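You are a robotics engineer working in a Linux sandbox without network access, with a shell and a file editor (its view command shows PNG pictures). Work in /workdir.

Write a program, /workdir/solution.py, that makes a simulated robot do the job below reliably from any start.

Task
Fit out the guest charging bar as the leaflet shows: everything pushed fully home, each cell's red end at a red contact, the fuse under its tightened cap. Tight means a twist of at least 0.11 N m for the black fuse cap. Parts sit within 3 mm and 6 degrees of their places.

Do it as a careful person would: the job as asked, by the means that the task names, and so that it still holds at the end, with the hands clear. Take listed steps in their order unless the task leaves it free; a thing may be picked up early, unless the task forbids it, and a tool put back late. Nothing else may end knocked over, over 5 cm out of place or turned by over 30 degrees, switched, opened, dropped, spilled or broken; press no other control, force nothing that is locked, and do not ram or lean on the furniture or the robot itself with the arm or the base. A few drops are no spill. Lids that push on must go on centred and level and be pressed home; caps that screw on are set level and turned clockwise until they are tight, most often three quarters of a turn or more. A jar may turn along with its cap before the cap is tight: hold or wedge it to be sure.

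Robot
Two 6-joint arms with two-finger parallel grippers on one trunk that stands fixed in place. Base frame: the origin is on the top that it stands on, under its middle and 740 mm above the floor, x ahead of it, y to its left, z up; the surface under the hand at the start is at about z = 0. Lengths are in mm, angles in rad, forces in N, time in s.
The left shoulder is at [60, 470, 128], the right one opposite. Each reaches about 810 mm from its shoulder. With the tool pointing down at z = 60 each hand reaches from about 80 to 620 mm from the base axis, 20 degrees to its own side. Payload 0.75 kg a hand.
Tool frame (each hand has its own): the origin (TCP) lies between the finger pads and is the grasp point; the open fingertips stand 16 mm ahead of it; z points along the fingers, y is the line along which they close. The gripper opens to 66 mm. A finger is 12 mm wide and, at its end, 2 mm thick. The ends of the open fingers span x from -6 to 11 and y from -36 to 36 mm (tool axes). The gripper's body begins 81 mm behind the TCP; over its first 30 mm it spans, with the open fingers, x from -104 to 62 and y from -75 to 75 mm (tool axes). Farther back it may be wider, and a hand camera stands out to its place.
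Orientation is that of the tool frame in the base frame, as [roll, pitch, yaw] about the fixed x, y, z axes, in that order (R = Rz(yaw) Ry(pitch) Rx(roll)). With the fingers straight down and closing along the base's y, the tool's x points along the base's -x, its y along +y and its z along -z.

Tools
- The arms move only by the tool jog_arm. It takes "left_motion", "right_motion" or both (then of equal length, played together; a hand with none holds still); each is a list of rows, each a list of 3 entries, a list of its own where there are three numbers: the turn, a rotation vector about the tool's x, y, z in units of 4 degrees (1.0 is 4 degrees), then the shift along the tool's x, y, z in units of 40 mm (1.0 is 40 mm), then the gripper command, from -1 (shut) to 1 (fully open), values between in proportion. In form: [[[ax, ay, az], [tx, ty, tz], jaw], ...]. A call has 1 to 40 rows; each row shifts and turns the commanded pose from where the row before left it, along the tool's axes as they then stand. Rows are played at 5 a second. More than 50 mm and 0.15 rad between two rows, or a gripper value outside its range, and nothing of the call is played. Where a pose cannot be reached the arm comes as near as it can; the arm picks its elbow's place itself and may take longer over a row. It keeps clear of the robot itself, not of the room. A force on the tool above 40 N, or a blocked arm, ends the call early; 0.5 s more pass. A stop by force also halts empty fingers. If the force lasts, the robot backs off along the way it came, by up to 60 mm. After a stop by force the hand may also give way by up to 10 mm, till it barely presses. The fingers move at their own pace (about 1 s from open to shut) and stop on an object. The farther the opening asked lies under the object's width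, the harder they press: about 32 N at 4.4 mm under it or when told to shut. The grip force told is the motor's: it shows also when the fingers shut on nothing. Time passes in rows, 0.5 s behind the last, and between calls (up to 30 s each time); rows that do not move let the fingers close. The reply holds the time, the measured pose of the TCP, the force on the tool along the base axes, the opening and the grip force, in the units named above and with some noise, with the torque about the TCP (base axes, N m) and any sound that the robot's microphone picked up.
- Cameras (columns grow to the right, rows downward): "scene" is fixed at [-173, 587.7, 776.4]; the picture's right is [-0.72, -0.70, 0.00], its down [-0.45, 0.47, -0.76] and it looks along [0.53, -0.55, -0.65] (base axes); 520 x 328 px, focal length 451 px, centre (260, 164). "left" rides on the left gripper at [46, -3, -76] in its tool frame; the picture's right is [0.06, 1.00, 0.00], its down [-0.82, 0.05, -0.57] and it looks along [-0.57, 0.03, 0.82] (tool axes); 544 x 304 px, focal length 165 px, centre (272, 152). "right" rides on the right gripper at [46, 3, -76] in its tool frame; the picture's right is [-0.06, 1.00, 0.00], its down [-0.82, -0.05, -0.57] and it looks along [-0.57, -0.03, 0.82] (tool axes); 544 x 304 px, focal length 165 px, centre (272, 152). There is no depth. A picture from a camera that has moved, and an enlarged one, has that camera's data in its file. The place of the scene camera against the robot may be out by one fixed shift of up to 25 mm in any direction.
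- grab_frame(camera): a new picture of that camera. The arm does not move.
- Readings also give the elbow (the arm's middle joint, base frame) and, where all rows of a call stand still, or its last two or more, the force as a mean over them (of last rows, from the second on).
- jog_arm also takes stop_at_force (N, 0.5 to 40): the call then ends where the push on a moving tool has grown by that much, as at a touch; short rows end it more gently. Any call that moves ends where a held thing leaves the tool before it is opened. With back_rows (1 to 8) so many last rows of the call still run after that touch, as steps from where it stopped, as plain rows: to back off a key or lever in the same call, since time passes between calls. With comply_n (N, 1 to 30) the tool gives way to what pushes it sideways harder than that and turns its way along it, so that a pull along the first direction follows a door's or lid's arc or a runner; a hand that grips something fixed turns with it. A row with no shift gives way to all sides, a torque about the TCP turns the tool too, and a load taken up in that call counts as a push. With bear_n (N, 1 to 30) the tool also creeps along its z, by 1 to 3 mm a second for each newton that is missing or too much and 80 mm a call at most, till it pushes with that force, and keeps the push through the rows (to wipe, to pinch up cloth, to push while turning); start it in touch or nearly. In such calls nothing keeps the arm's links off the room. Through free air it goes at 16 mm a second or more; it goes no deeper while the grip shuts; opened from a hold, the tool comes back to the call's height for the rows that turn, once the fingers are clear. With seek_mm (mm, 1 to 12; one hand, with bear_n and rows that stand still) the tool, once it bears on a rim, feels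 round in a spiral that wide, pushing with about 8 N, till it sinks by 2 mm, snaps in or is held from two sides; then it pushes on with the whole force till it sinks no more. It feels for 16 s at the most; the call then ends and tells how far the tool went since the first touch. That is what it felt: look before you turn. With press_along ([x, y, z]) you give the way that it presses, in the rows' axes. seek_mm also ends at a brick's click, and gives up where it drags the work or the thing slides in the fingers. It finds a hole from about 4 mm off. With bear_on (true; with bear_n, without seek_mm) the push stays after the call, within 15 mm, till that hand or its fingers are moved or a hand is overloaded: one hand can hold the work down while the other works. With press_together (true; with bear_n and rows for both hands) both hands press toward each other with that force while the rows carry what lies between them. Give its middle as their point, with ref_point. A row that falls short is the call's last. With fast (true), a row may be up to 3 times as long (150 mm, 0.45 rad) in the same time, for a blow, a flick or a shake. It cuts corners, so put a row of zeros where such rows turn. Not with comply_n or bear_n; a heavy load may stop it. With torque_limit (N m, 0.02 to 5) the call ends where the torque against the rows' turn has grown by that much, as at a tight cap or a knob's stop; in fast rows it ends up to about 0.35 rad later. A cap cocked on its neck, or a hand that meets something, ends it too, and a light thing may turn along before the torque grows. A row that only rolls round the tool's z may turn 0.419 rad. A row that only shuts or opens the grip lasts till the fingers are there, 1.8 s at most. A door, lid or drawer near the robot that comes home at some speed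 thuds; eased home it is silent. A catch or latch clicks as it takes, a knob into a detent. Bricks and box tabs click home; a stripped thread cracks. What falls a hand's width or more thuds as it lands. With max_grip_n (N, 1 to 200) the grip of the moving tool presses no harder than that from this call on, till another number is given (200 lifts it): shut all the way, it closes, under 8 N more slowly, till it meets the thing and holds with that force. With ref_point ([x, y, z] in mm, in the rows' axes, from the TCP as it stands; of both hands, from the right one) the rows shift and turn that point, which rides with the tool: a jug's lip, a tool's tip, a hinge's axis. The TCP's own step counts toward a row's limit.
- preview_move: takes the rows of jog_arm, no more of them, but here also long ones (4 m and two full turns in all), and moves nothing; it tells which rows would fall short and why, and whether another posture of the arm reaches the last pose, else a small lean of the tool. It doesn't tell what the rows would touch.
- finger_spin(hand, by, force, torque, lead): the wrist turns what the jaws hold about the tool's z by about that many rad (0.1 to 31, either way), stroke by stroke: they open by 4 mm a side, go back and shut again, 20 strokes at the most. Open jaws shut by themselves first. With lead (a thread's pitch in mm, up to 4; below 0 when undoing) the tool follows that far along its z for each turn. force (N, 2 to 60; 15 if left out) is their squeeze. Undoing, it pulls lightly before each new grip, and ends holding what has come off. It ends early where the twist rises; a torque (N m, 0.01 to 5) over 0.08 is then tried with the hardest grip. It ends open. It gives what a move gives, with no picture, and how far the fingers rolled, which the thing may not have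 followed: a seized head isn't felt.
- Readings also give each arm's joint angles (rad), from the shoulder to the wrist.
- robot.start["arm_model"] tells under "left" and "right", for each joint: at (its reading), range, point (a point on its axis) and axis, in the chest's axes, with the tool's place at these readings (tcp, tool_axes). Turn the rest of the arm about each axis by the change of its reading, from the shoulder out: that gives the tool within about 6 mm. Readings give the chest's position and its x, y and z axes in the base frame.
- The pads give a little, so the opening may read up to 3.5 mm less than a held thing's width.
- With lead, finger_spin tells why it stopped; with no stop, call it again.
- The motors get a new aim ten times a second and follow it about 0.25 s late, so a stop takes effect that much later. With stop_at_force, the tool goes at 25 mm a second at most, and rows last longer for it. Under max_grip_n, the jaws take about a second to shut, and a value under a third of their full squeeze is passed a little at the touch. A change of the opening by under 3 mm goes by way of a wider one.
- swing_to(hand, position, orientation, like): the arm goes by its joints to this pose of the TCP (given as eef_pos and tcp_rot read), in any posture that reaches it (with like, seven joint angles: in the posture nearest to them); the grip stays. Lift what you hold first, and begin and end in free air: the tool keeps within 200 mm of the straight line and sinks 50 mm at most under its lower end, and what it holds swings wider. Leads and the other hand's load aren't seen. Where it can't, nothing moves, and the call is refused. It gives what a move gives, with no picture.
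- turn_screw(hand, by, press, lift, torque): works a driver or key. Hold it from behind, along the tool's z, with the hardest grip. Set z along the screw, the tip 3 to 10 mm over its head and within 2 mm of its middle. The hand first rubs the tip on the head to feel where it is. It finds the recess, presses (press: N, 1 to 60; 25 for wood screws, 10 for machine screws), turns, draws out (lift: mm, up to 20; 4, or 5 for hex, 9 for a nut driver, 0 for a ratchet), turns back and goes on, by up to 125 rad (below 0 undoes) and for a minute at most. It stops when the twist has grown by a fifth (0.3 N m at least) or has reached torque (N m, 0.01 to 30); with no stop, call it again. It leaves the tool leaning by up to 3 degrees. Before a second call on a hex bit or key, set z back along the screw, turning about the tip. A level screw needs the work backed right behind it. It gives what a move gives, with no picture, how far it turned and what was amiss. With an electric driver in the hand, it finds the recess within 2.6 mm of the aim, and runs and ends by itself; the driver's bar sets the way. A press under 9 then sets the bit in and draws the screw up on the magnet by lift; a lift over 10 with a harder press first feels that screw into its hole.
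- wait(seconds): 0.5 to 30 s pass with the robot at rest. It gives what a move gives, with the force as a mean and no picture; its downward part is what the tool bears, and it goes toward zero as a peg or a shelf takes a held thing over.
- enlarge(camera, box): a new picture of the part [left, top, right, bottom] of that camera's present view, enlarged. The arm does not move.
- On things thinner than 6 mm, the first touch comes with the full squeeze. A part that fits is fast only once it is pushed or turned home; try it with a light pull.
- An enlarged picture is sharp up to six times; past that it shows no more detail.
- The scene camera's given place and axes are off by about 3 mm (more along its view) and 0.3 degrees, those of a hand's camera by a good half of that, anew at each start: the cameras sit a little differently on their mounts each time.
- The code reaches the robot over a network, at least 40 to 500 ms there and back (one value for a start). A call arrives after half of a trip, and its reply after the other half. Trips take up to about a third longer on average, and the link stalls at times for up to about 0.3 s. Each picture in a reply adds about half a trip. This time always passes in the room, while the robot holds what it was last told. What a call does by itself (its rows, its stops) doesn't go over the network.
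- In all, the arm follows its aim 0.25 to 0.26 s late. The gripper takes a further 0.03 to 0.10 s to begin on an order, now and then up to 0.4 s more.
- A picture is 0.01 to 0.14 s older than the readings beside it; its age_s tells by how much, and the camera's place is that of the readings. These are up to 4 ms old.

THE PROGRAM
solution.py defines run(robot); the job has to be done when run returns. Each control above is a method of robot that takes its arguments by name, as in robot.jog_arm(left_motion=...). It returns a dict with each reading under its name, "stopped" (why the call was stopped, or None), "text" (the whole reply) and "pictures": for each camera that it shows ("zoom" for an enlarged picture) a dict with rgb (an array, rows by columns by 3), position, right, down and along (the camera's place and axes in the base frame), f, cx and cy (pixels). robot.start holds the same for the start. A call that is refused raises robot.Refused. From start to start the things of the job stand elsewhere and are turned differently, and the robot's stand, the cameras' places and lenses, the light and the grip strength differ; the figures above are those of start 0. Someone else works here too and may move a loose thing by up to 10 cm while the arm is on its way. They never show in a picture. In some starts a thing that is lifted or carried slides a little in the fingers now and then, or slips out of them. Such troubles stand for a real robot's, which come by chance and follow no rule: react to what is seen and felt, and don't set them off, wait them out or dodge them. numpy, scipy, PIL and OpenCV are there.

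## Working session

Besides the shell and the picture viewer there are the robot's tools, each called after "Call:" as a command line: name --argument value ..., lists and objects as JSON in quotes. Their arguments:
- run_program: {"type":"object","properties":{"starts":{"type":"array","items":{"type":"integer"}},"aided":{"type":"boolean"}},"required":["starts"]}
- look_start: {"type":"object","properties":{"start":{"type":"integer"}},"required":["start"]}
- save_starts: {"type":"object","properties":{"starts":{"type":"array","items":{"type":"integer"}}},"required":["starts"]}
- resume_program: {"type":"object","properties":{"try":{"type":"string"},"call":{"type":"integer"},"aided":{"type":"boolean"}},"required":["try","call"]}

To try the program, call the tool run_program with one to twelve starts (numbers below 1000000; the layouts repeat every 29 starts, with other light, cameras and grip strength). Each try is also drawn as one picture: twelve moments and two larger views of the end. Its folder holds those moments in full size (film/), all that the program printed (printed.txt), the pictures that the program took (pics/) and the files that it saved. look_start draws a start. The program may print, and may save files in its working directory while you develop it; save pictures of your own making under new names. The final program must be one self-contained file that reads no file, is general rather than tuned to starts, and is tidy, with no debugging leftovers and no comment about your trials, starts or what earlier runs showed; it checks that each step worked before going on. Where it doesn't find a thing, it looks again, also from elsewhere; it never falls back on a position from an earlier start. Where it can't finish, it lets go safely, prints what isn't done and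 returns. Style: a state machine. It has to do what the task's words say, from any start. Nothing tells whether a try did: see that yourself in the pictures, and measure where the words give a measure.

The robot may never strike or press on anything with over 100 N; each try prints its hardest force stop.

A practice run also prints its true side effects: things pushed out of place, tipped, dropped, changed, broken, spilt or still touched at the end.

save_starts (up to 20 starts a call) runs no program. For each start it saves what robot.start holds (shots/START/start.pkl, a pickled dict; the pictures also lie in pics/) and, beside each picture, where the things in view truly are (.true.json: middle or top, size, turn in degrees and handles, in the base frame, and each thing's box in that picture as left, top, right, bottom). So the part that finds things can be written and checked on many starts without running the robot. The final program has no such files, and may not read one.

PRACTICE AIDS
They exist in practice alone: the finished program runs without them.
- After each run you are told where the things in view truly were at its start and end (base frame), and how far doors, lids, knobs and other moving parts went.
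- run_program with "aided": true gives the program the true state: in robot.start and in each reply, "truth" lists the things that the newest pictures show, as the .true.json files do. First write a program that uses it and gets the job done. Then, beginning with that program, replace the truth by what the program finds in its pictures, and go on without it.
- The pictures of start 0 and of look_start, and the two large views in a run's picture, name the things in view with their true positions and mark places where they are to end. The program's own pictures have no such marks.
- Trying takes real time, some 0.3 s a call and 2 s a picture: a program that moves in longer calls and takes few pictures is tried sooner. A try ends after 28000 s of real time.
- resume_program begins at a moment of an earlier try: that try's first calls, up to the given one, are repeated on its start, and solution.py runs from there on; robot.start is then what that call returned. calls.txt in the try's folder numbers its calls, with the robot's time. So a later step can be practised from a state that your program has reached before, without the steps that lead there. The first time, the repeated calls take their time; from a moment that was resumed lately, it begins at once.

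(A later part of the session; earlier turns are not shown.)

View /tmp/m.jpg

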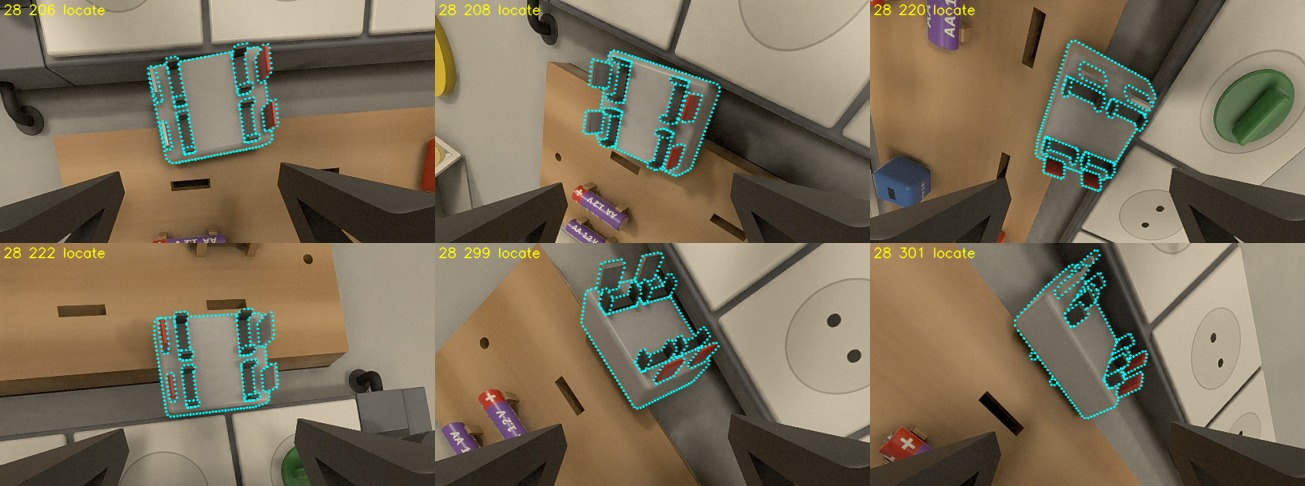

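```bash
cd /workdir; f() { awk "/== INSERT $2/{f=1} /== (LOCATE $3|INSPECT)/{f=0} f" runs/023_start$1/log.txt | grep -E "peck|press|eased|check|SETB|slid|leg|locat|HEARD|straight|searched|STOP" | cut -c1-135| sed 's/ [0-9]*s\]/]/'; echo; }; f 29 black white; f 37 yellow xx; f 41 yellow xx
```

```text
[377] peck [0. 0.] [-0.68 0.35 21.31] [-0.19 -1.52 18.11] out [1.5, -1.0, 12.5]
[381] peck [0.33 1.3 ] [-1.31 1.45 21.98] [ 1.87 0.58 13.21] IN [2.5, -1.9, 7.0]
[383] press 8 [1.66 0.38 6.07] [-0.4 0.2 0. ] [2.9, -1.7, 10.9]
[384] press 16 [1.18 1.4 3.81] [-0.6 0.4 -0.2] [4.9, -6.8, 17.4]
[385] press 23 [0.73 2. 2.43] [-0.8 0.8 -0.4] [10.0, -16.1, 23.8]
[386] press 29 [0.27 3.04 1.04] [-0.8 1.1 -0.6] [10.6, -18.5, 22.5]
[387] press 34 [0.11 3.74 0.06] [-0.9 1.4 -0.6] [8.7, -21.8, 23.8]
[388] eased [-0.11 3.55 -0.11] [5.5, -12.1, 5.9]
[392] check black USB charger [ 1.1 0.1 1.7 -1.9 1.5 0.2] 0.84 224.85 1.00 of 1.30
[395] check black USB charger [-0.4 0.8 1.9 -3.2 -0.4 0.3] 0.87 205.33 0.97 of 1.30
[395] SETBACK it is not home
[399] located [227.5 57.9 42.8 0.4 -2.8 -90.4] [0.88 0.88 0.88] 1.00 moved [-0.9 1.4 0.9 0.5 0. -0.4]
[399] leg left w 38 tilt -0.00 tool [224.6 59.4 74.8 177.2 -0.4 -0.4] goal [228.8 55.7 40. 0. 0. 89.6] True
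[411] HEARD snap
[411] press 8 [ 0.34 0.27 -0.08] [-1.9 -0.5 0.1] [1.8, -8.1, 13.2]
[412] press 13 [ 0.44 0.37 -0.87] [-2.1 -0.6 0. ] [5.4, -14.5, 20.1]
[413] eased [ 0.24 0.27 -0.87] [0.5, -1.9, 0.1]
[416] check black USB charger [-0.2 0.2 -1.2 -0.2 -0.8 -0. ] 0.90 214.88 1.00 of 2.00

[474] peck [0. 0.] [ 0.14 0.03 12.24] [ 0.13 -1.82 6.32] out [-0.1, 0.2, 10.3]
[475] peck [0. 0.] [ 0.14 0.03 12.24] [ 0.64 -2.86 5.48] IN [0.0, 0.6, 12.1]
[480] peck [-0.19 -0.19] [ 0.3 -1.45 12.87] [ 1.56 -5.45 10.13] out [3.0, -4.0, 17.7]
[486] peck [0. 0.76] [ 0.2 0.84 11.39] [ 1.1 -1.72 9.41] out [0.2, -1.3, 12.6]
[488] peck [-0.38 -0.57] [-0.52 -0.36 10.67] [ 0.66 -3.3 9. ] out [1.2, -2.4, 11.9]
[494] peck [ 0.76 -0.19] [ 1.09 -0.7 11.89] [ 1.46 -5.14 9.08] out [-0.7, -4.0, 12.7]
[498] peck [-0.76 0.76] [-0.57 0.5 11.7 ] [ 0.42 -3.34 9.26] out [0.0, -1.1, 10.8]
[503] peck [0.76 0.76] [ 0.69 0.8 11.13] [ 1.12 -2.84 9.36] out [-1.7, -1.2, 12.3]
[507] peck [-0.38 -0.95] [-0.26 -0.59 11.12] [ 0.81 -4.14 9.07] out [0.9, -2.6, 12.8]
[513] peck [-0.19 1.52] [-0.59 2.07 11.37] [ 0.16 -3.39 8.84] out [1.2, -4.3, 13.8]
[517] peck [-1.33 0. ] [-1. -0.61 11.36] [-0.64 -3.29 7.76] out [1.1, -3.1, 11.8]
[521] peck [ 0.76 -0.38] [ 0.37 -0.17 11.29] [ 0.6 -2.33 5.66] out [-1.1, 1.1, 9.8]
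[522] peck [ 0.76 -0.38] [ 0.37 -0.17 11.29] [ 0.55 -3.79 4.19] IN [-1.0, -2.1, 10.5]
[524] press 8 [-1.11 -2.91 -1.56] [-0.2 0.2 -0.1] [3.9, -5.7, 10.6]
[525] press 16 [ -8.49 8.89 -18.72] [ 2.9 1.9 -0.8] [1.3, -2.2, 7.5]
[526] press 23 [-11.13 15.01 -22.44] [ 3.7 3.1 -0.6] [4.2, -4.6, 22.6]
[527] press 29 [-17. 24.45 -27.92] [ 5.2 4.9 -0.6] [4.7, -5.2, 29.1]
[528] STOPPED stopped in row 4 (left hand): the force on the tool passed its limit at 41 N (the readings are from after the stop);
[528] press 34 [-25.33 38.68 -43.54] [ 8.3 7.7 -0.7] [-1.7, 0.8, -6.1]
[529] eased [-40.93 63.52 -58.53] [-0.5, 1.4, 2.2]
[533] check yellow night light [ 0.2 -0.1 1.9 -0. 0.2 -0.7] 0.03 139.77 0.12 of 1.30
[536] check yellow night light [-0.5 -0.1 1.8 0.5 -1.2 -0.4] 0.04 147.99 0.23 of 1.30
[536] SETBACK it is not home
[540] located [231. 92.3 91.6 5.6 73.9 112.7] [0.03 0. 0. ] 1.00 moved [ 0.3 -0.2 9.8 -74.3 -8.5 15.6]
[544] searched [ 222.9 182.1 6.9 78.3 -11.1 -148.4] 0.80 1.00
[544] SETBACK it was not where it had been
[548] located [ 220.3 179.6 9.6 80.1 -15.3 -148.9] [0.76 0.76 0.76] 1.00 moved [-2.6 -2.5 2.7 -3.6 2.7 -0.2]
[548] leg left w 28 tilt 60.00 tool [ 198.8 215.1 24.6 -164.8 -19.5 -69.2] goal [231.2 92.6 80. 0. 0. 89.7] True
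[563] slid [ 0.2 1.1 0.1 -0.8 0. 1.4] 0.99
[569] peck [0. 0.] [ 0.95 0.08 11.46] [ 1.65 -2.1 8.97] out [1.1, -1.6, 12.7]
[573] peck [-0.19 0. ] [-0.7 0.47 10.26] [ 0.28 -0.94 5.32] IN [0.6, 0.5, 9.9]
[575] HEARD snap
[575] press 8 [-0.31 -0.27 0.7 ] [-0.1 0.1 -0.8] [-1.5, -0.3, 14.6]
[576] press 13 [-0.42 -0.6 0.33] [ 0.1 0.2 -1.4] [0.1, -0.4, 19.6]
[577] eased [-0.8 -0.54 0.33] [-1.5, -1.1, -0.6]
[580] check yellow night light [-1. 0.2 0.8 1.1 1. 0.6] 0.74 155.04 0.98 of 2.00

[490] peck [0. 0.] [-0.19 0.26 11.02] [ 0.03 -1.79 5.38] IN [2.1, -0.7, 12.3]
[494] peck [ 0. -0.38] [ 0.13 -0.19 11.25] [ 0.02 -2.95 5.44] IN [0.9, 0.0, 12.3]
[499] peck [0.19 0.76] [ 0.29 0.88 12.09] [ 0.57 -3.58 8.06] out [1.2, -3.7, 15.6]
[502] peck [-0.19 -0.95] [-0.02 -0.93 12.33] [-0.07 -5.32 7.4 ] out [1.8, -3.7, 14.4]
[503] peck [-0.19 -0.95] [-0.02 -0.93 12.33] [ 0.65 -8.1 6.38] out [2.6, -9.6, 17.5]
[505] slid [ 8.9 -0.4 -4.9 0.8 16.5 0.1] 2.72
[509] peck [-0.76 0.38] [-1.19 0.71 11.16] [-0.6 -4.14 9.6 ] out [1.6, 0.5, 17.7]
[512] peck [ 0.95 -0.19] [ 0.83 -0.23 11.92] [ 0.27 -1.76 4.61] IN [-1.8, 2.8, 8.7]
[514] HEARD snap
[514] press 8 [ 0.15 -1.9 1.5 ] [-0.9 0.4 0.2] [3.8, -3.1, 14.6]
[515] press 13 [-0.04 -2.42 1.06] [-1.3 0.4 0. ] [4.4, -1.4, 19.9]
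[516] eased [-0.19 -2.63 1.26] [-2.4, 3.3, 0.3]
[519] check yellow night light [ 0.2 1.1 2.9 4.3 -0.1 -0.3] 0.75 140.34 0.99 of 2.00
[521] check yellow night light [ 0.3 0.9 2.1 3.7 0.1 -0.2] 0.73 144.32 0.97 of 2.00
[523] check yellow night light [-0.1 -0.2 2.9 4.9 0.2 -0.1] 0.74 152.63 0.95 of 2.00
[523] SETBACK it is not home
[527] located [234.8 146.1 80.4 -0.3 4.2 -92.6] [0.77 0.77 0.77] 1.00 moved [ 0.9 -1.3 -2.5 -0.7 0.1 -2.5]
[527] leg left w 28 tilt 20.00 tool [ 234.9 143.9 127.1 -179.7 15.8 87.5] goal [233.9 147.7 80. 0. 0. -90. ] True
[537] straightened [0.06 0.2 1.73] [-0.1 -0.2 -0.2] [7.0, -9.8, 2.7]
[538] press 8 [0.25 0.97 0.94] [-0. -0.4 -0.6] [5.0, -4.9, 17.7]
[539] press 16 [0.04 1.33 0.73] [-0.2 -0.4 -0.6] [8.5, -11.0, 22.4]
[540] press 23 [-1.96 3.62 -1.51] [ 0.2 -0.1 -0.6] [8.7, -12.5, 28.7]
[541] press 29 [-4.55 12.68 -7.15] [ 1.8 0.6 -0.9] [7.1, -7.1, 26.4]
[542] HEARD pop
[542] press 34 [-17.27 40.1 -33.33] [ 7.5 3.8 -1.2] [3.9, 2.0, 7.6]
[543] eased [-31.27 62.98 -51.67] [2.0, -2.7, 5.2]
[547] check yellow night light [-0.6 0.3 1.9 -0.5 -0.6 0.8] 0.10 148.17 0.24 of 1.30
[549] check yellow night light [ 0.1 0.5 4.9 0.4 0.4 -0.1] 0.10 153.34 0.00 of 1.30
[549] SETBACK it is not home
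[553] located [251.8 117.6 103.9 132.6 -52.7 130.3] [0. 0. 0.] 1.00 moved [ 17.7 -30.7 18.1 -115.6 -16.1 -26.9]
[557] searched [289.9 268.4 11.6 84.7 -44.3 -70.7] 0.79 1.00
[557] SETBACK it was not where it had been
[561] located [289.4 269.5 11.2 -83.7 45.8 110.2] [0.84 0.84 0.84] 1.00 moved [-0.5 1.2 -0.4 -1.6 0.1 0.2]
[561] leg left w 59.00 tilt -48.01 tool [ 269.9 261.4 24.5 -178. 13.8 -85.7] goal [136.3 235.3 11.2 -83.7 45.8 48.6] False
[574] slid [-1.1 0.1 0.7 -0.4 0. -0.4] 1.00
[582] located [136.6 234.1 11.5 -84.5 45.5 47.2] [0.76 0.75 0.75] 1.00 moved [-0.8 -0.8 0.5 -0.1 -0.2 -1.1]
[582] leg left w 12 tilt 80.00 tool [ 120.5 238.6 21.3 -135.7 -3.3 -53.8] goal [233.9 147.7 80. 0. 0. -90. ] True
[595] slid [-0.5 0.2 0.4 0.2 -1. 0.3] 1.07
[601] peck [0. 0.] [ 0.23 -0.13 10.48] [ 0.17 -0.22 4.01] IN [0.1, 4.8, 11.9]
[602] slid [ 0. 0. -0. 0.1 -0. -0.1] 1.00
[603] HEARD snap
[603] press 8 [-0.05 1.45 -0.63] [-0.2 -0.3 0.1] [-3.6, 5.7, 16.9]
[604] press 13 [-0.04 1.53 -1.41] [ 0.1 -0.8 0. ] [-4.5, 6.1, 24.9]
[605] eased [-0.26 1.44 -1.22] [-4.4, -0.6, 2.5]
[608] check yellow night light [ 0.3 0.7 0.2 -1.8 -0.4 0.7] 0.72 128.16 0.96 of 2.00
```

```bash
cd /workdir; for d in runs/021_* runs/023_*; do awk -v d=${d##*t} '/ leg /{w=$6" t"$8} /== INSERT yellow/{f=1; printf "%s w%s: ",d,w} /== (RELEASE|RECOVER)/{if(f)print ""; f=0} f&&/peck/{x=$0; gsub(/[][,]/," ",x); split(x,a," "); printf "%s%.1f ", a[12]=="IN"?"IN":"",a[11]; i=(a[12]=="IN")} f&&i&&/ offset/{x=$0; gsub(/[][,]/," ",x); split(x,a," "); printf "<%.1f %.1f z%.1f a%.0f> ",a[4],a[5],a[6],sqrt(a[7]^2+a[8]^2); i=0} f&&/HEARD/{printf "%s ",$4} f&&/ press/{printf "P%s ",$4}' $d/log.txt; done | cut -c1-260; f() { awk "/== INSERT $2/{f=1} /== (LOCATE $3|INSPECT)/{f=0} f" runs/023_start$1/log.txt | grep -E "press|check|SETB|slid|leg|locat|HEARD|straight|searched|STOP"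 | cut -c1-135| sed 's/ [0-9]*s\]/]/'; echo; }; f 42 black white; f 42 "fuse cpu" "fuse cap"
```

```text
11 w28 t20.00: IN4.9 <-0.9 -0.3 z5.4 a3> snap P8 P16 
14 w20 t60.00: IN5.0 <2.0 -0.2 z4.5 a1> snap P8 P16 
15 w28 t20.00: 5.7 snap IN2.2 <-0.2 -0.2 z2.6 a1> P8 
16 w28 t20.00: IN3.5 <0.2 -0.6 z3.7 a0> snap P8 P16 
17 w28 t70.00: 9.0 9.0 IN4.9 <0.1 0.8 z4.7 a6> snap P8 P16 
18 w28 t50.00: IN5.4 <0.7 -0.8 z6.3 a0> 8.2 IN4.9 <0.5 -0.6 z5.3 a1> snap P8 P16 
19 w28 t20.00: IN5.5 <-0.6 0.1 z5.5 a5> snap P8 P16 
20 w28 t20.00: IN4.3 <-0.3 -0.3 z5.2 a1> snap P8 P16 
21 w28 t20.00: IN5.0 <0.2 -0.4 z5.1 a0> snap P8 P16 
22 w28 t20.00: IN5.1 <-0.3 -0.1 z5.0 a3> snap P8 P16 
23 w28 t80.00: IN4.7 <0.7 0.1 z4.4 a1> snap P8 P16 
26 w28 t20.00: IN4.5 <-0.3 -0.4 z4.8 a1> snap P8 P13 
27 w28 t20.00: IN4.1 <-0.1 -0.4 z4.4 a1> snap P8 P13 
29 w28 t30.00: IN5.2 <0.2 0.2 z5.1 a1> snap P8 P13 
31 w28 t20.00: IN5.2 <-0.2 -0.5 z3.9 a0> snap P8 P13 
33 w28 t20.00: IN5.0 <-0.3 -0.4 z5.7 a0> 6.0 IN2.9 <-0.2 -0.4 z2.9 a0> snap P8 P13 
36 w20 t60.00: 5.8 IN4.5 <3.1 -0.4 z4.0 a1> snap P8 P13 
37 w28 t30.00: 6.3 IN5.5 <0.5 -1.6 z5.7 a1> 10.1 9.4 9.0 9.1 9.3 9.4 9.1 8.8 7.8 5.7 IN4.2 <0.4 -4.1 z3.6 a1> P8 P16 P23 P29 P34 
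37 w28 t60.00: 9.0 IN5.3 <-0.2 -0.4 z5.4 a1> snap P8 P13 
38 w28 t30.00: 5.8 IN4.9 <0.0 -0.0 z3.6 a5> snap P8 P13 
41 w28 t20.00: IN5.4 <0.4 -2.2 z6.0 a1> IN5.4 <0.5 -3.7 z5.7 a1> 8.1 7.4 6.4 9.6 IN4.6 <0.4 -2.2 z5.0 a1> snap P8 P13 
41 w12 t80.00: IN4.0 <0.2 0.5 z3.8 a1> snap P8 P13 
42 w28 t20.00: IN5.3 <0.3 0.6 z5.8 a1> 10.0 IN5.1 <0.3 -0.6 z6.5 a1> 10.3 8.9 9.0 IN5.2 <0.5 -0.8 z6.4 a1> 10.5 9.2 7.7 7.6 8.7 8.7 IN5.2 <0.6 -2.0 z6.6 a1> 
42 w12 t80.00: 8.4 8.1 8.2 8.2 8.5 10.9 8.7 8.5 6.9 IN3.8 <0.1 -2.2 z3.5 a0> snap P8 P13 
53 w28 t50.00: IN5.2 <0.2 -0.6 z5.9 a1> 8.9 9.5 9.5 IN5.4 <0.2 -1.8 z5.8 a1> IN5.3 <0.2 -2.7 z5.9 a0> 5.5 IN5.2 <0.2 -2.3 z5.2 a1> snap P8 P13 
[419] press 8 [0.44 0.74 5.27] [-0.4 0.3 -0.2] [5.7, -9.5, 11.5]
[420] press 16 [0.12 0.93 3.88] [-0.4 0.4 -0.2] [7.5, -13.6, 17.0]
[421] press 23 [-0.26 1.92 2.98] [-0.4 0.6 -0.4] [7.1, -14.2, 19.4]
[422] press 29 [-0.97 5. -0.73] [-0.1 1.2 -0.4] [11.7, -20.9, 24.5]
[423] press 34 [ -1.18 14.68 -13.15] [ 1.7 2. -0.6] [13.7, -20.2, 23.9]
[428] check black USB charger [ 0.8 0.2 1.7 -1.7 1.7 0.4] 0.84 222.32 1.00 of 1.30
[431] check black USB charger [-0.5 0.7 1.6 -2.8 -0.4 -0. ] 0.89 206.96 0.96 of 1.30
[431] SETBACK it is not home
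[435] located [280.1 12.1 42.7 0.6 -2.8 -89.6] [0.89 0.89 0.89] 1.00 moved [-0.6 1.7 1. 0.1 -0.2 -0.2]
[435] leg left w 38 tilt -0.00 tool [277. 13.6 74.6 177.2 -0.6 0.4] goal [281.2 9.6 40. 0. 0. 90.6] True
[446] press 8 [-1.64 -0.91 0.74] [-2.7 -0.5 -0.1] [6.9, -11.8, 16.9]
[447] HEARD snap
[447] press 16 [-1.6 -1.05 -0.44] [-2.8 -0.7 -0.1] [3.5, -6.4, 15.7]
[448] press 21 [-1.42 -1.75 -2.13] [-3. -0.8 -0.1] [4.0, -9.1, 21.4]
[452] check black USB charger [-0.3 0.2 -1.3 -0.8 -0.8 0. ] 0.87 212.87 0.97 of 2.00

[68] slid [-5. -0.6 -0.4 0.4 -2.8 -0.1] 3.01
[69] press 4 [ 0.97 -2.17 8.53] [-1.7 -0.6 -0. ] [1.9, 3.8, 18.9]
[74] check fuse [ 0.1 0.2 -3.5 -2.2 1.2 0. ] 0.17 36.46 1.00 of 2.00
[76] check fuse [ 0. 0.4 -1.8 -4.2 0.4 -0. ] 0.16 39.30 1.00 of 2.00
[76] SETBACK it is not home
[80] located [ 283.1 -293.6 45.1 64.1 15. -4. ] [0.24 0.62 0.35] 1.00 moved [-1.4 24.4 17.9 69.1 3.5 -0.7]
[80] leg right w 6.30 tilt -20.00 tool [ 285. -324.9 67.3 177.9 45. -89. ] goal [ 284.5 -318.4 29. 0. 0. 165.6] True
[92] slid [ 0.5 0.2 3.2 0.1 -1.4 0. ] 1.64
[98] press 4 [0.11 0.82 2.98] [ 0.2 -0.6 0. ] [4.5, 0.4, 7.3]
[99] press 4 [ 0.67 1.34 -0.48] [ 0.3 -0.9 0. ] [4.4, -1.5, 13.0]
[104] check fuse [ 0.1 -0. -0.3 0.8 0.8 0. ] 0.68 41.87 1.00 of 2.00
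```

```bash
cd /workdir/dev; ls; wc -l src/*; cat src/60_scene*
```

```text
__pycache__
build.py
cal.pkl
cal2.pkl
dv.py
ed.py
ex.py
lay.py
models.py
parts.pkl
rb0.py
rec.py
rect.py
resume.txt
show.py
sol.py
src
src_bak1
src_bak2
st_chk.py
st_ins.py
st_set.py
summ.sh
t_bar.py
t_cal.py
t_cell.py
t_d2.py
t_d3.py
t_dims.py
t_f2.py
t_find.py
t_fr2.py
t_fr3.py
t_fr4.py
t_fric.py
t_kin.py
t_lead.py
t_lead2.py
t_lead3.py
t_leaf.py
t_parts.py
t_plan.py
t_tmp.py
tr.py
why.py
   106 src/10_geom.py
    55 src/12_dev.py
   138 src/20_shape.py
   121 src/25_things.py
   236 src/30_vision.py
    81 src/32_search.py
   211 src/40_arm.py
    77 src/50_calib.py
   245 src/60_scene.py
   198 src/65_find.py
   229 src/70_plan.py
   194 src/75_rig.py
   449 src/80_job.py
  2340 total


# ---------------------------------------------------------------- the parts and their grips

PAD_X = 2.75
AROUND = range(0, 180, 15)


@dataclass
class Grip:
    """The tool's pose in a part's frame, the width between the fingers, how little it is liked, and whether it can seat the part."""
    tool: np.ndarray
    width: float
    cost: float
    seats: bool = False

    def variants(self):
        """The grip itself, and shifted or turned so little that the pads still hold."""
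        pads = pose((PAD_X, 0, 12))
        for roll, yaw, shift in itertools.product((0, 9, -9, 18, -18), (0, 10, -10), (0, 2.5, -2.5)):
            change = pose(shift * EX, turn(np.array([roll, 0, yaw]) * DEG))
            yield Grip(self.tool @ pads @ change @ inv(pads), self.width + (abs(roll) > 10),
                       self.cost + (roll / 10) ** 2 + (yaw / 10) ** 2 + abs(shift) / 4)

    @property
    def tilt(self):
        """The fingers' angle to the part's z; positive with the camera on the side of the pins."""
        return np.arctan2(-self.tool[2, 0], -self.tool[2, 2])


def grips_across(bearings, width, height, beyond=6.0, cost=0.0, tilts=range(-130, 131, 10), pad=PAD_X, seats=True):
    """Grips that close on a point of the part's z axis, with the fingertips reaching somewhat beyond it."""
    grips = []
    for bearing, side, tilt in itertools.product(bearings, (1, -1), tilts):
        closing = turn(EZ * bearing * DEG) @ EX * side
        axes = axes_from(turn(-closing * tilt * DEG) @ -EZ, closing)
        grips.append(Grip(pose(height * EZ, axes) @ pose((-pad, 0, beyond - 16)), width, cost, seats))
    return grips


def grips_lengthwise(shape, beyond):
    """Grips from end to end, to get a part out of a narrow place."""
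    return [Grip(pose(shape.centre, axes_from(way, side * EZ)) @ pose((-PAD_X, 0, beyond - 16)), shape.high[2] - shape.low[2], 2.0)
            for way in circle(1, 0, count=24) for side in (1, -1)]


@dataclass(eq=False)
class Part:
    """A part, its seat on its host or on the bar, and what is known of it so far."""
    name: str
    shape: Shape
    folds: int                  # how often it looks alike in a turn about its z; 0 is always
    patch: tuple                # the colour and size by which it is spotted
    grips: list
    rests: list                 # the ways up, in its own axes, in which it can be set on the table
    slot: np.ndarray            # its pose in the block when it is kept there
    seat: np.ndarray
    entry: float                # its height over the seat where the two first meet
    play: float                 # how far aside it may be there and still go in
    host: "Part" = None
    fitting: str = "plug"
    best_tilt: float = 0.0      # the grip's tilt that shows the camera best how it meets its seat
    least_support: float = 0.3  # what a close look must show of its edges
    frame: np.ndarray = None
    seated: bool = False
    setbacks: int = 0
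    stopovers: int = 0
    doubts: int = 0             # how often it was seen not quite home
    failures: list = field(default_factory=list)    # poses of the tool at which a grip did not serve
    ruled_out: list = field(default_factory=list)   # places where a close look did not show it

    def __post_init__(self):
        self.grips = [grip for grip in self.grips
                      if self.shape.distance(apply(grip.tool, both_fingers(INNER_FACE, grip.width))).min() > 0]

    def templates(self):
        return Templates(self.shape, self.folds)

    @property
    def middle(self):
        return apply(self.frame, self.shape.centre)

    def rule_out(self):
        """Forget the part's pose, and look for it elsewhere first."""
        self.ruled_out, self.frame = self.ruled_out[-3:] + [self.middle * (1, 1, 0) + 25 * EZ], None

    def nearest_alike(self, frame, other):
        """Of the poses that look like the first, the one nearest to the other."""
        between = frame[:3, :3].T @ other[:3, :3]
        angle = np.arctan2(between[1, 0] - between[0, 1], between[0, 0] + between[1, 1])
        return frame @ spin(round(angle * self.folds / (2 * np.pi)) * 2 * np.pi / self.folds if self.folds else angle)

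    def turned(self, frame, axes):
        """The pose turned about the middle of the part's body, along its own axes."""
        body = self.shape.solids[0].points.mean(0) if self.folds else self.shape.centre
        return frame @ pose(body, axes) @ pose(-body)

    def squared(self, frame):
        """The nearest pose that stands or lies flat."""
        upward = frame[2, :3]
        sides = np.eye(3) if self.folds else np.array([EZ, unit(upward * (1, 1, 0))])
        side = sides[np.argmax(np.abs(sides @ upward))]
        return self.turned(frame, turn_between(side * np.sign(side @ upward), upward))

    def mistakable(self, frame):
        """Poses that have nearly the same outline."""
        quarters = [EX * 2] + ([EZ, 2 * EZ, EX, -EX, EY, -EY] if self.folds else [])
        return [self.turned(frame, turn(quarter * np.pi / 2)) for quarter in quarters]


def leaflet_parts():
    """The parts in the order of the leaflet."""
    def socket(number):
        return pose((0, (3 - number) * PITCH, PLATE_TOP)) @ spin(90 * DEG)

    def slot(x, y):
        return pose((x, y, BLOCK_TOP)) @ spin(90 * DEG)

    def box_grips(length, width, heights, beyond=6.0):
        return [grip for k, height in enumerate(heights) for bearing, size, cost in ((0, length, 0), (90, width, 0.2))
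                for grip in grips_across([bearing], size, height, beyond, cost + 0.2 * k)]

    grips = grips_across(AROUND, 6.3, 27, 3.5, tilts=range(-40, 41, 10)) \
        + grips_across(AROUND, 6.3, 23, -1.8, 1.0, (-50, 50)) + grips_across(AROUND, 6.3, 16, 2.3, 1.0, (-90, 90))
    fuse = Part("fuse", fuse_shape(), 0, ("white", 9), grips, [EX], pose((0, -205, 4)), pose((0, HOLDER_Y, 29)), 18, 0.8, fitting="drop")

    grips = grips_across(AROUND, 24, 16, tilts=[0], pad=0) \
        + grips_across(AROUND, 24, 13, 4, 0.5, (-135, -90, -45, -30, -15, 15, 30, 45, 90, 135))
    cap = Part("fuse cap", cap_shape(), 0, ("black", 24), grips, [EZ, EX], None, pose((0, HOLDER_Y, 40)), 8, 0.8,
               fitting="screw", least_support=0.38)

    grips = grips_across([90], 5, 12) + grips_across([0], 26, 13.5, 3, 1.2) + grips_across([0], 36, 1.25, 4, 2.0, seats=False)
    blank = Part("green blanking plug", blank_shape(), 2, ("green", 30), grips, [EZ], slot(-30, -140), socket(5), 19, 1.5)

    grips = grips_across([90], 50, 13)
    silver = Part("silver battery charger", cell_charger_shape(), 1, ("red", 9), grips, [EZ], slot(-30, -50), socket(4), 19, 1.5)

    grips = grips_across(AROUND, 14.4, 0, 4, tilts=(-120, -105, -90, -75, -60, 60, 75, 90, 105, 120)) \
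        + [grip for along in (-16, -7, 7, 16) for grip in grips_across(AROUND, 14.4, along, 4, 0.5, (-90, 90))] \
        + grips_lengthwise(cell_shape(), 3)
    cells = [Part("purple cell", cell_shape(), 0, ("purple", 20), grips, [EX], None, pose((0, y, 33.2), ALONG_X), 11.6, 1.1, silver, "cell")
             for y in (-12.5, 12.5)]

    grips = box_grips(38, 36, (15, 20))
    red = Part("red travel adaptor", adaptor_shape(), 2, ("red", 36), grips, [EX, EY, EZ], slot(-30, 40), socket(3), 19, 1.5)

    grips = box_grips(38, 26, (22, 30))
    black, white = (Part(colour + " USB charger", usb_charger_shape(colour), 2, (colour, 34), grips, [EX, EY], slot(-30, y),
                         socket(number), 19, 1.5, least_support=0.48) for colour, y, number in (("black", 115, 2), ("white", 190, 1)))

    grips = box_grips(28, 28, (16, 22))
    blue = Part("blue flat-pin charger", flat_pin_shape(), 2, ("blue", 28), grips, [EX, EY], slot(38, -5), pose(28 * EZ), 16, 1.0, red,
                best_tilt=20 * DEG)

    grips = grips_across([90], 12, 16) + grips_across([0], 20, 11, 3) + grips_across([0], 42, 49, 3, 1.5)
    fan = Part("teal mini fan", fan_shape(), 2, ("teal", 28), grips, [EY], slot(38, 75), pose(40 * EZ), 9, 0.6, black, best_tilt=35 * DEG)

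    grips = box_grips(20, 12, (10,), 3) + grips_across(range(0, 180, 30), 28, 35.5, 5, 0.8) + grips_lengthwise(night_light_shape(), 4)
    light = Part("yellow night light", night_light_shape(), 2, ("yellow", 26), grips, [unit((0, 1, 0.26))], slot(38, 155), pose(40 * EZ),
                 9, 0.6, white, best_tilt=35 * DEG)
    return [fuse, cap, blank, silver, *cells, red, black, white, blue, fan, light]


# ---------------------------------------------------------------- the room

def edge_points(corners, spacing):
    """Points along a closed polygon."""
    return np.vstack([np.linspace(a, b, int(norm(b - a) / spacing) + 2)[:-1] for a, b in zip(corners, np.roll(corners, -1, 0))])


def finger_points():
    sections = [(16, -3, 8.5, 0, 2), (-38, -20, 20, 4.5, 19), (-55, -25, 31, 4.5, 23), (-81, -25, 25, 4.5, 23)]
    rings = []
    for z in (16, 12, 7, 1, -6, -14, -23, -33, -44, -55, -68):
        low, high, inner, outer = (np.interp(-z, [-s[0] for s in sections], [s[k] for s in sections]) for k in range(1, 5))
        rings.append(edge_points(rectangle(high - low, outer - inner, z, (low + high) / 2, (inner + outer) / 2), 8 - z / 8))
    return np.vstack(rings)


def body_points():
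    half = [(62, 25), (32, 75), (-35, 75), (-104, 28)]
    outline = np.array([(x, y, 0.0) for x, y in half + [(x, -y) for x, y in half[::-1]]])
    rings = [edge_points(outline * size, 14) - 80 * EZ for size in (0.2, 0.4, 0.6, 0.8, 1)]
    rings += [edge_points(outline, 18) - z * EZ for z in (100, 125)]
    return np.vstack(rings + [circle(12, -72, 46, count=6), lathe([(55, -155), (45, -190), (40, -230)], count=10)])


FINGER_POINTS, BODY_POINTS = finger_points(), body_points()
FINGER_TIP = FINGER_POINTS[FINGER_POINTS[:, 2] > 10]
INNER_FACE = np.array([(x, 0.2 + 0.03 * back, 16 - back) for back in range(0, 55, 3)
                       for x in np.linspace(-3 - 0.33 * back, 8.5 + 0.23 * back, 7)])


def both_fingers(points, opening):
    one = points + EY * opening / 2
    return np.vstack([one, one * (1, -1, 1)])


def clearance(points, things, enough=25.0):
    """The least distance of the points from the table and the things, up to enough."""
    least = min(points[:, 2].min(), enough)
    low, high = points.min(0), points.max(0)
    for shape, frame in things:
        middle = apply(frame, shape.centre)
        if norm(np.clip(middle, low, high) - middle) < shape.radius + least:
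            local = (points - frame[:3, 3]) @ frame[:3, :3]
            near = np.maximum(shape.low - local, local - shape.high).max(1) < least
            if near.any():
                least = min(least, float(shape.distance(local[near]).min()))
    return least


class Scene:
    """Where everything is believed to be."""

    def __init__(self):
        self.bar = self.block = None
        self.leaflets, self.clutter = [], []
        self.parts = leaflet_parts()

    @property
    def loose(self):
        return [part for part in self.parts if not part.seated]

    def things(self, *without):
        """All but some parts or shapes, as (shape, pose)."""
        fixed = [(BAR, self.bar), (BLOCK, self.block), (TRUNK, np.eye(4))] + [(LEAFLET, frame) for frame in self.leaflets]
        fixed += [(shape, np.eye(4)) for shape in self.clutter]
        loose = [(part.shape, part.frame) for part in self.parts if part not in without]
        return [(shape, frame) for shape, frame in fixed + loose if frame is not None and shape not in without]

    def base_of(self, part):
        """What the part is seated on, as (shape, pose)."""
        return (BAR, self.bar) if part.host is None else (part.host.shape, part.host.frame)

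    def seat_of(self, part):
        return self.base_of(part)[1] @ part.seat

    def places_of(self, part):
        """The poses in which the part reaches into something else."""
        return [base @ place for base, place in ((self.base_of(part)[1], part.seat), (self.block, part.slot))
                if base is not None and place is not None]
```

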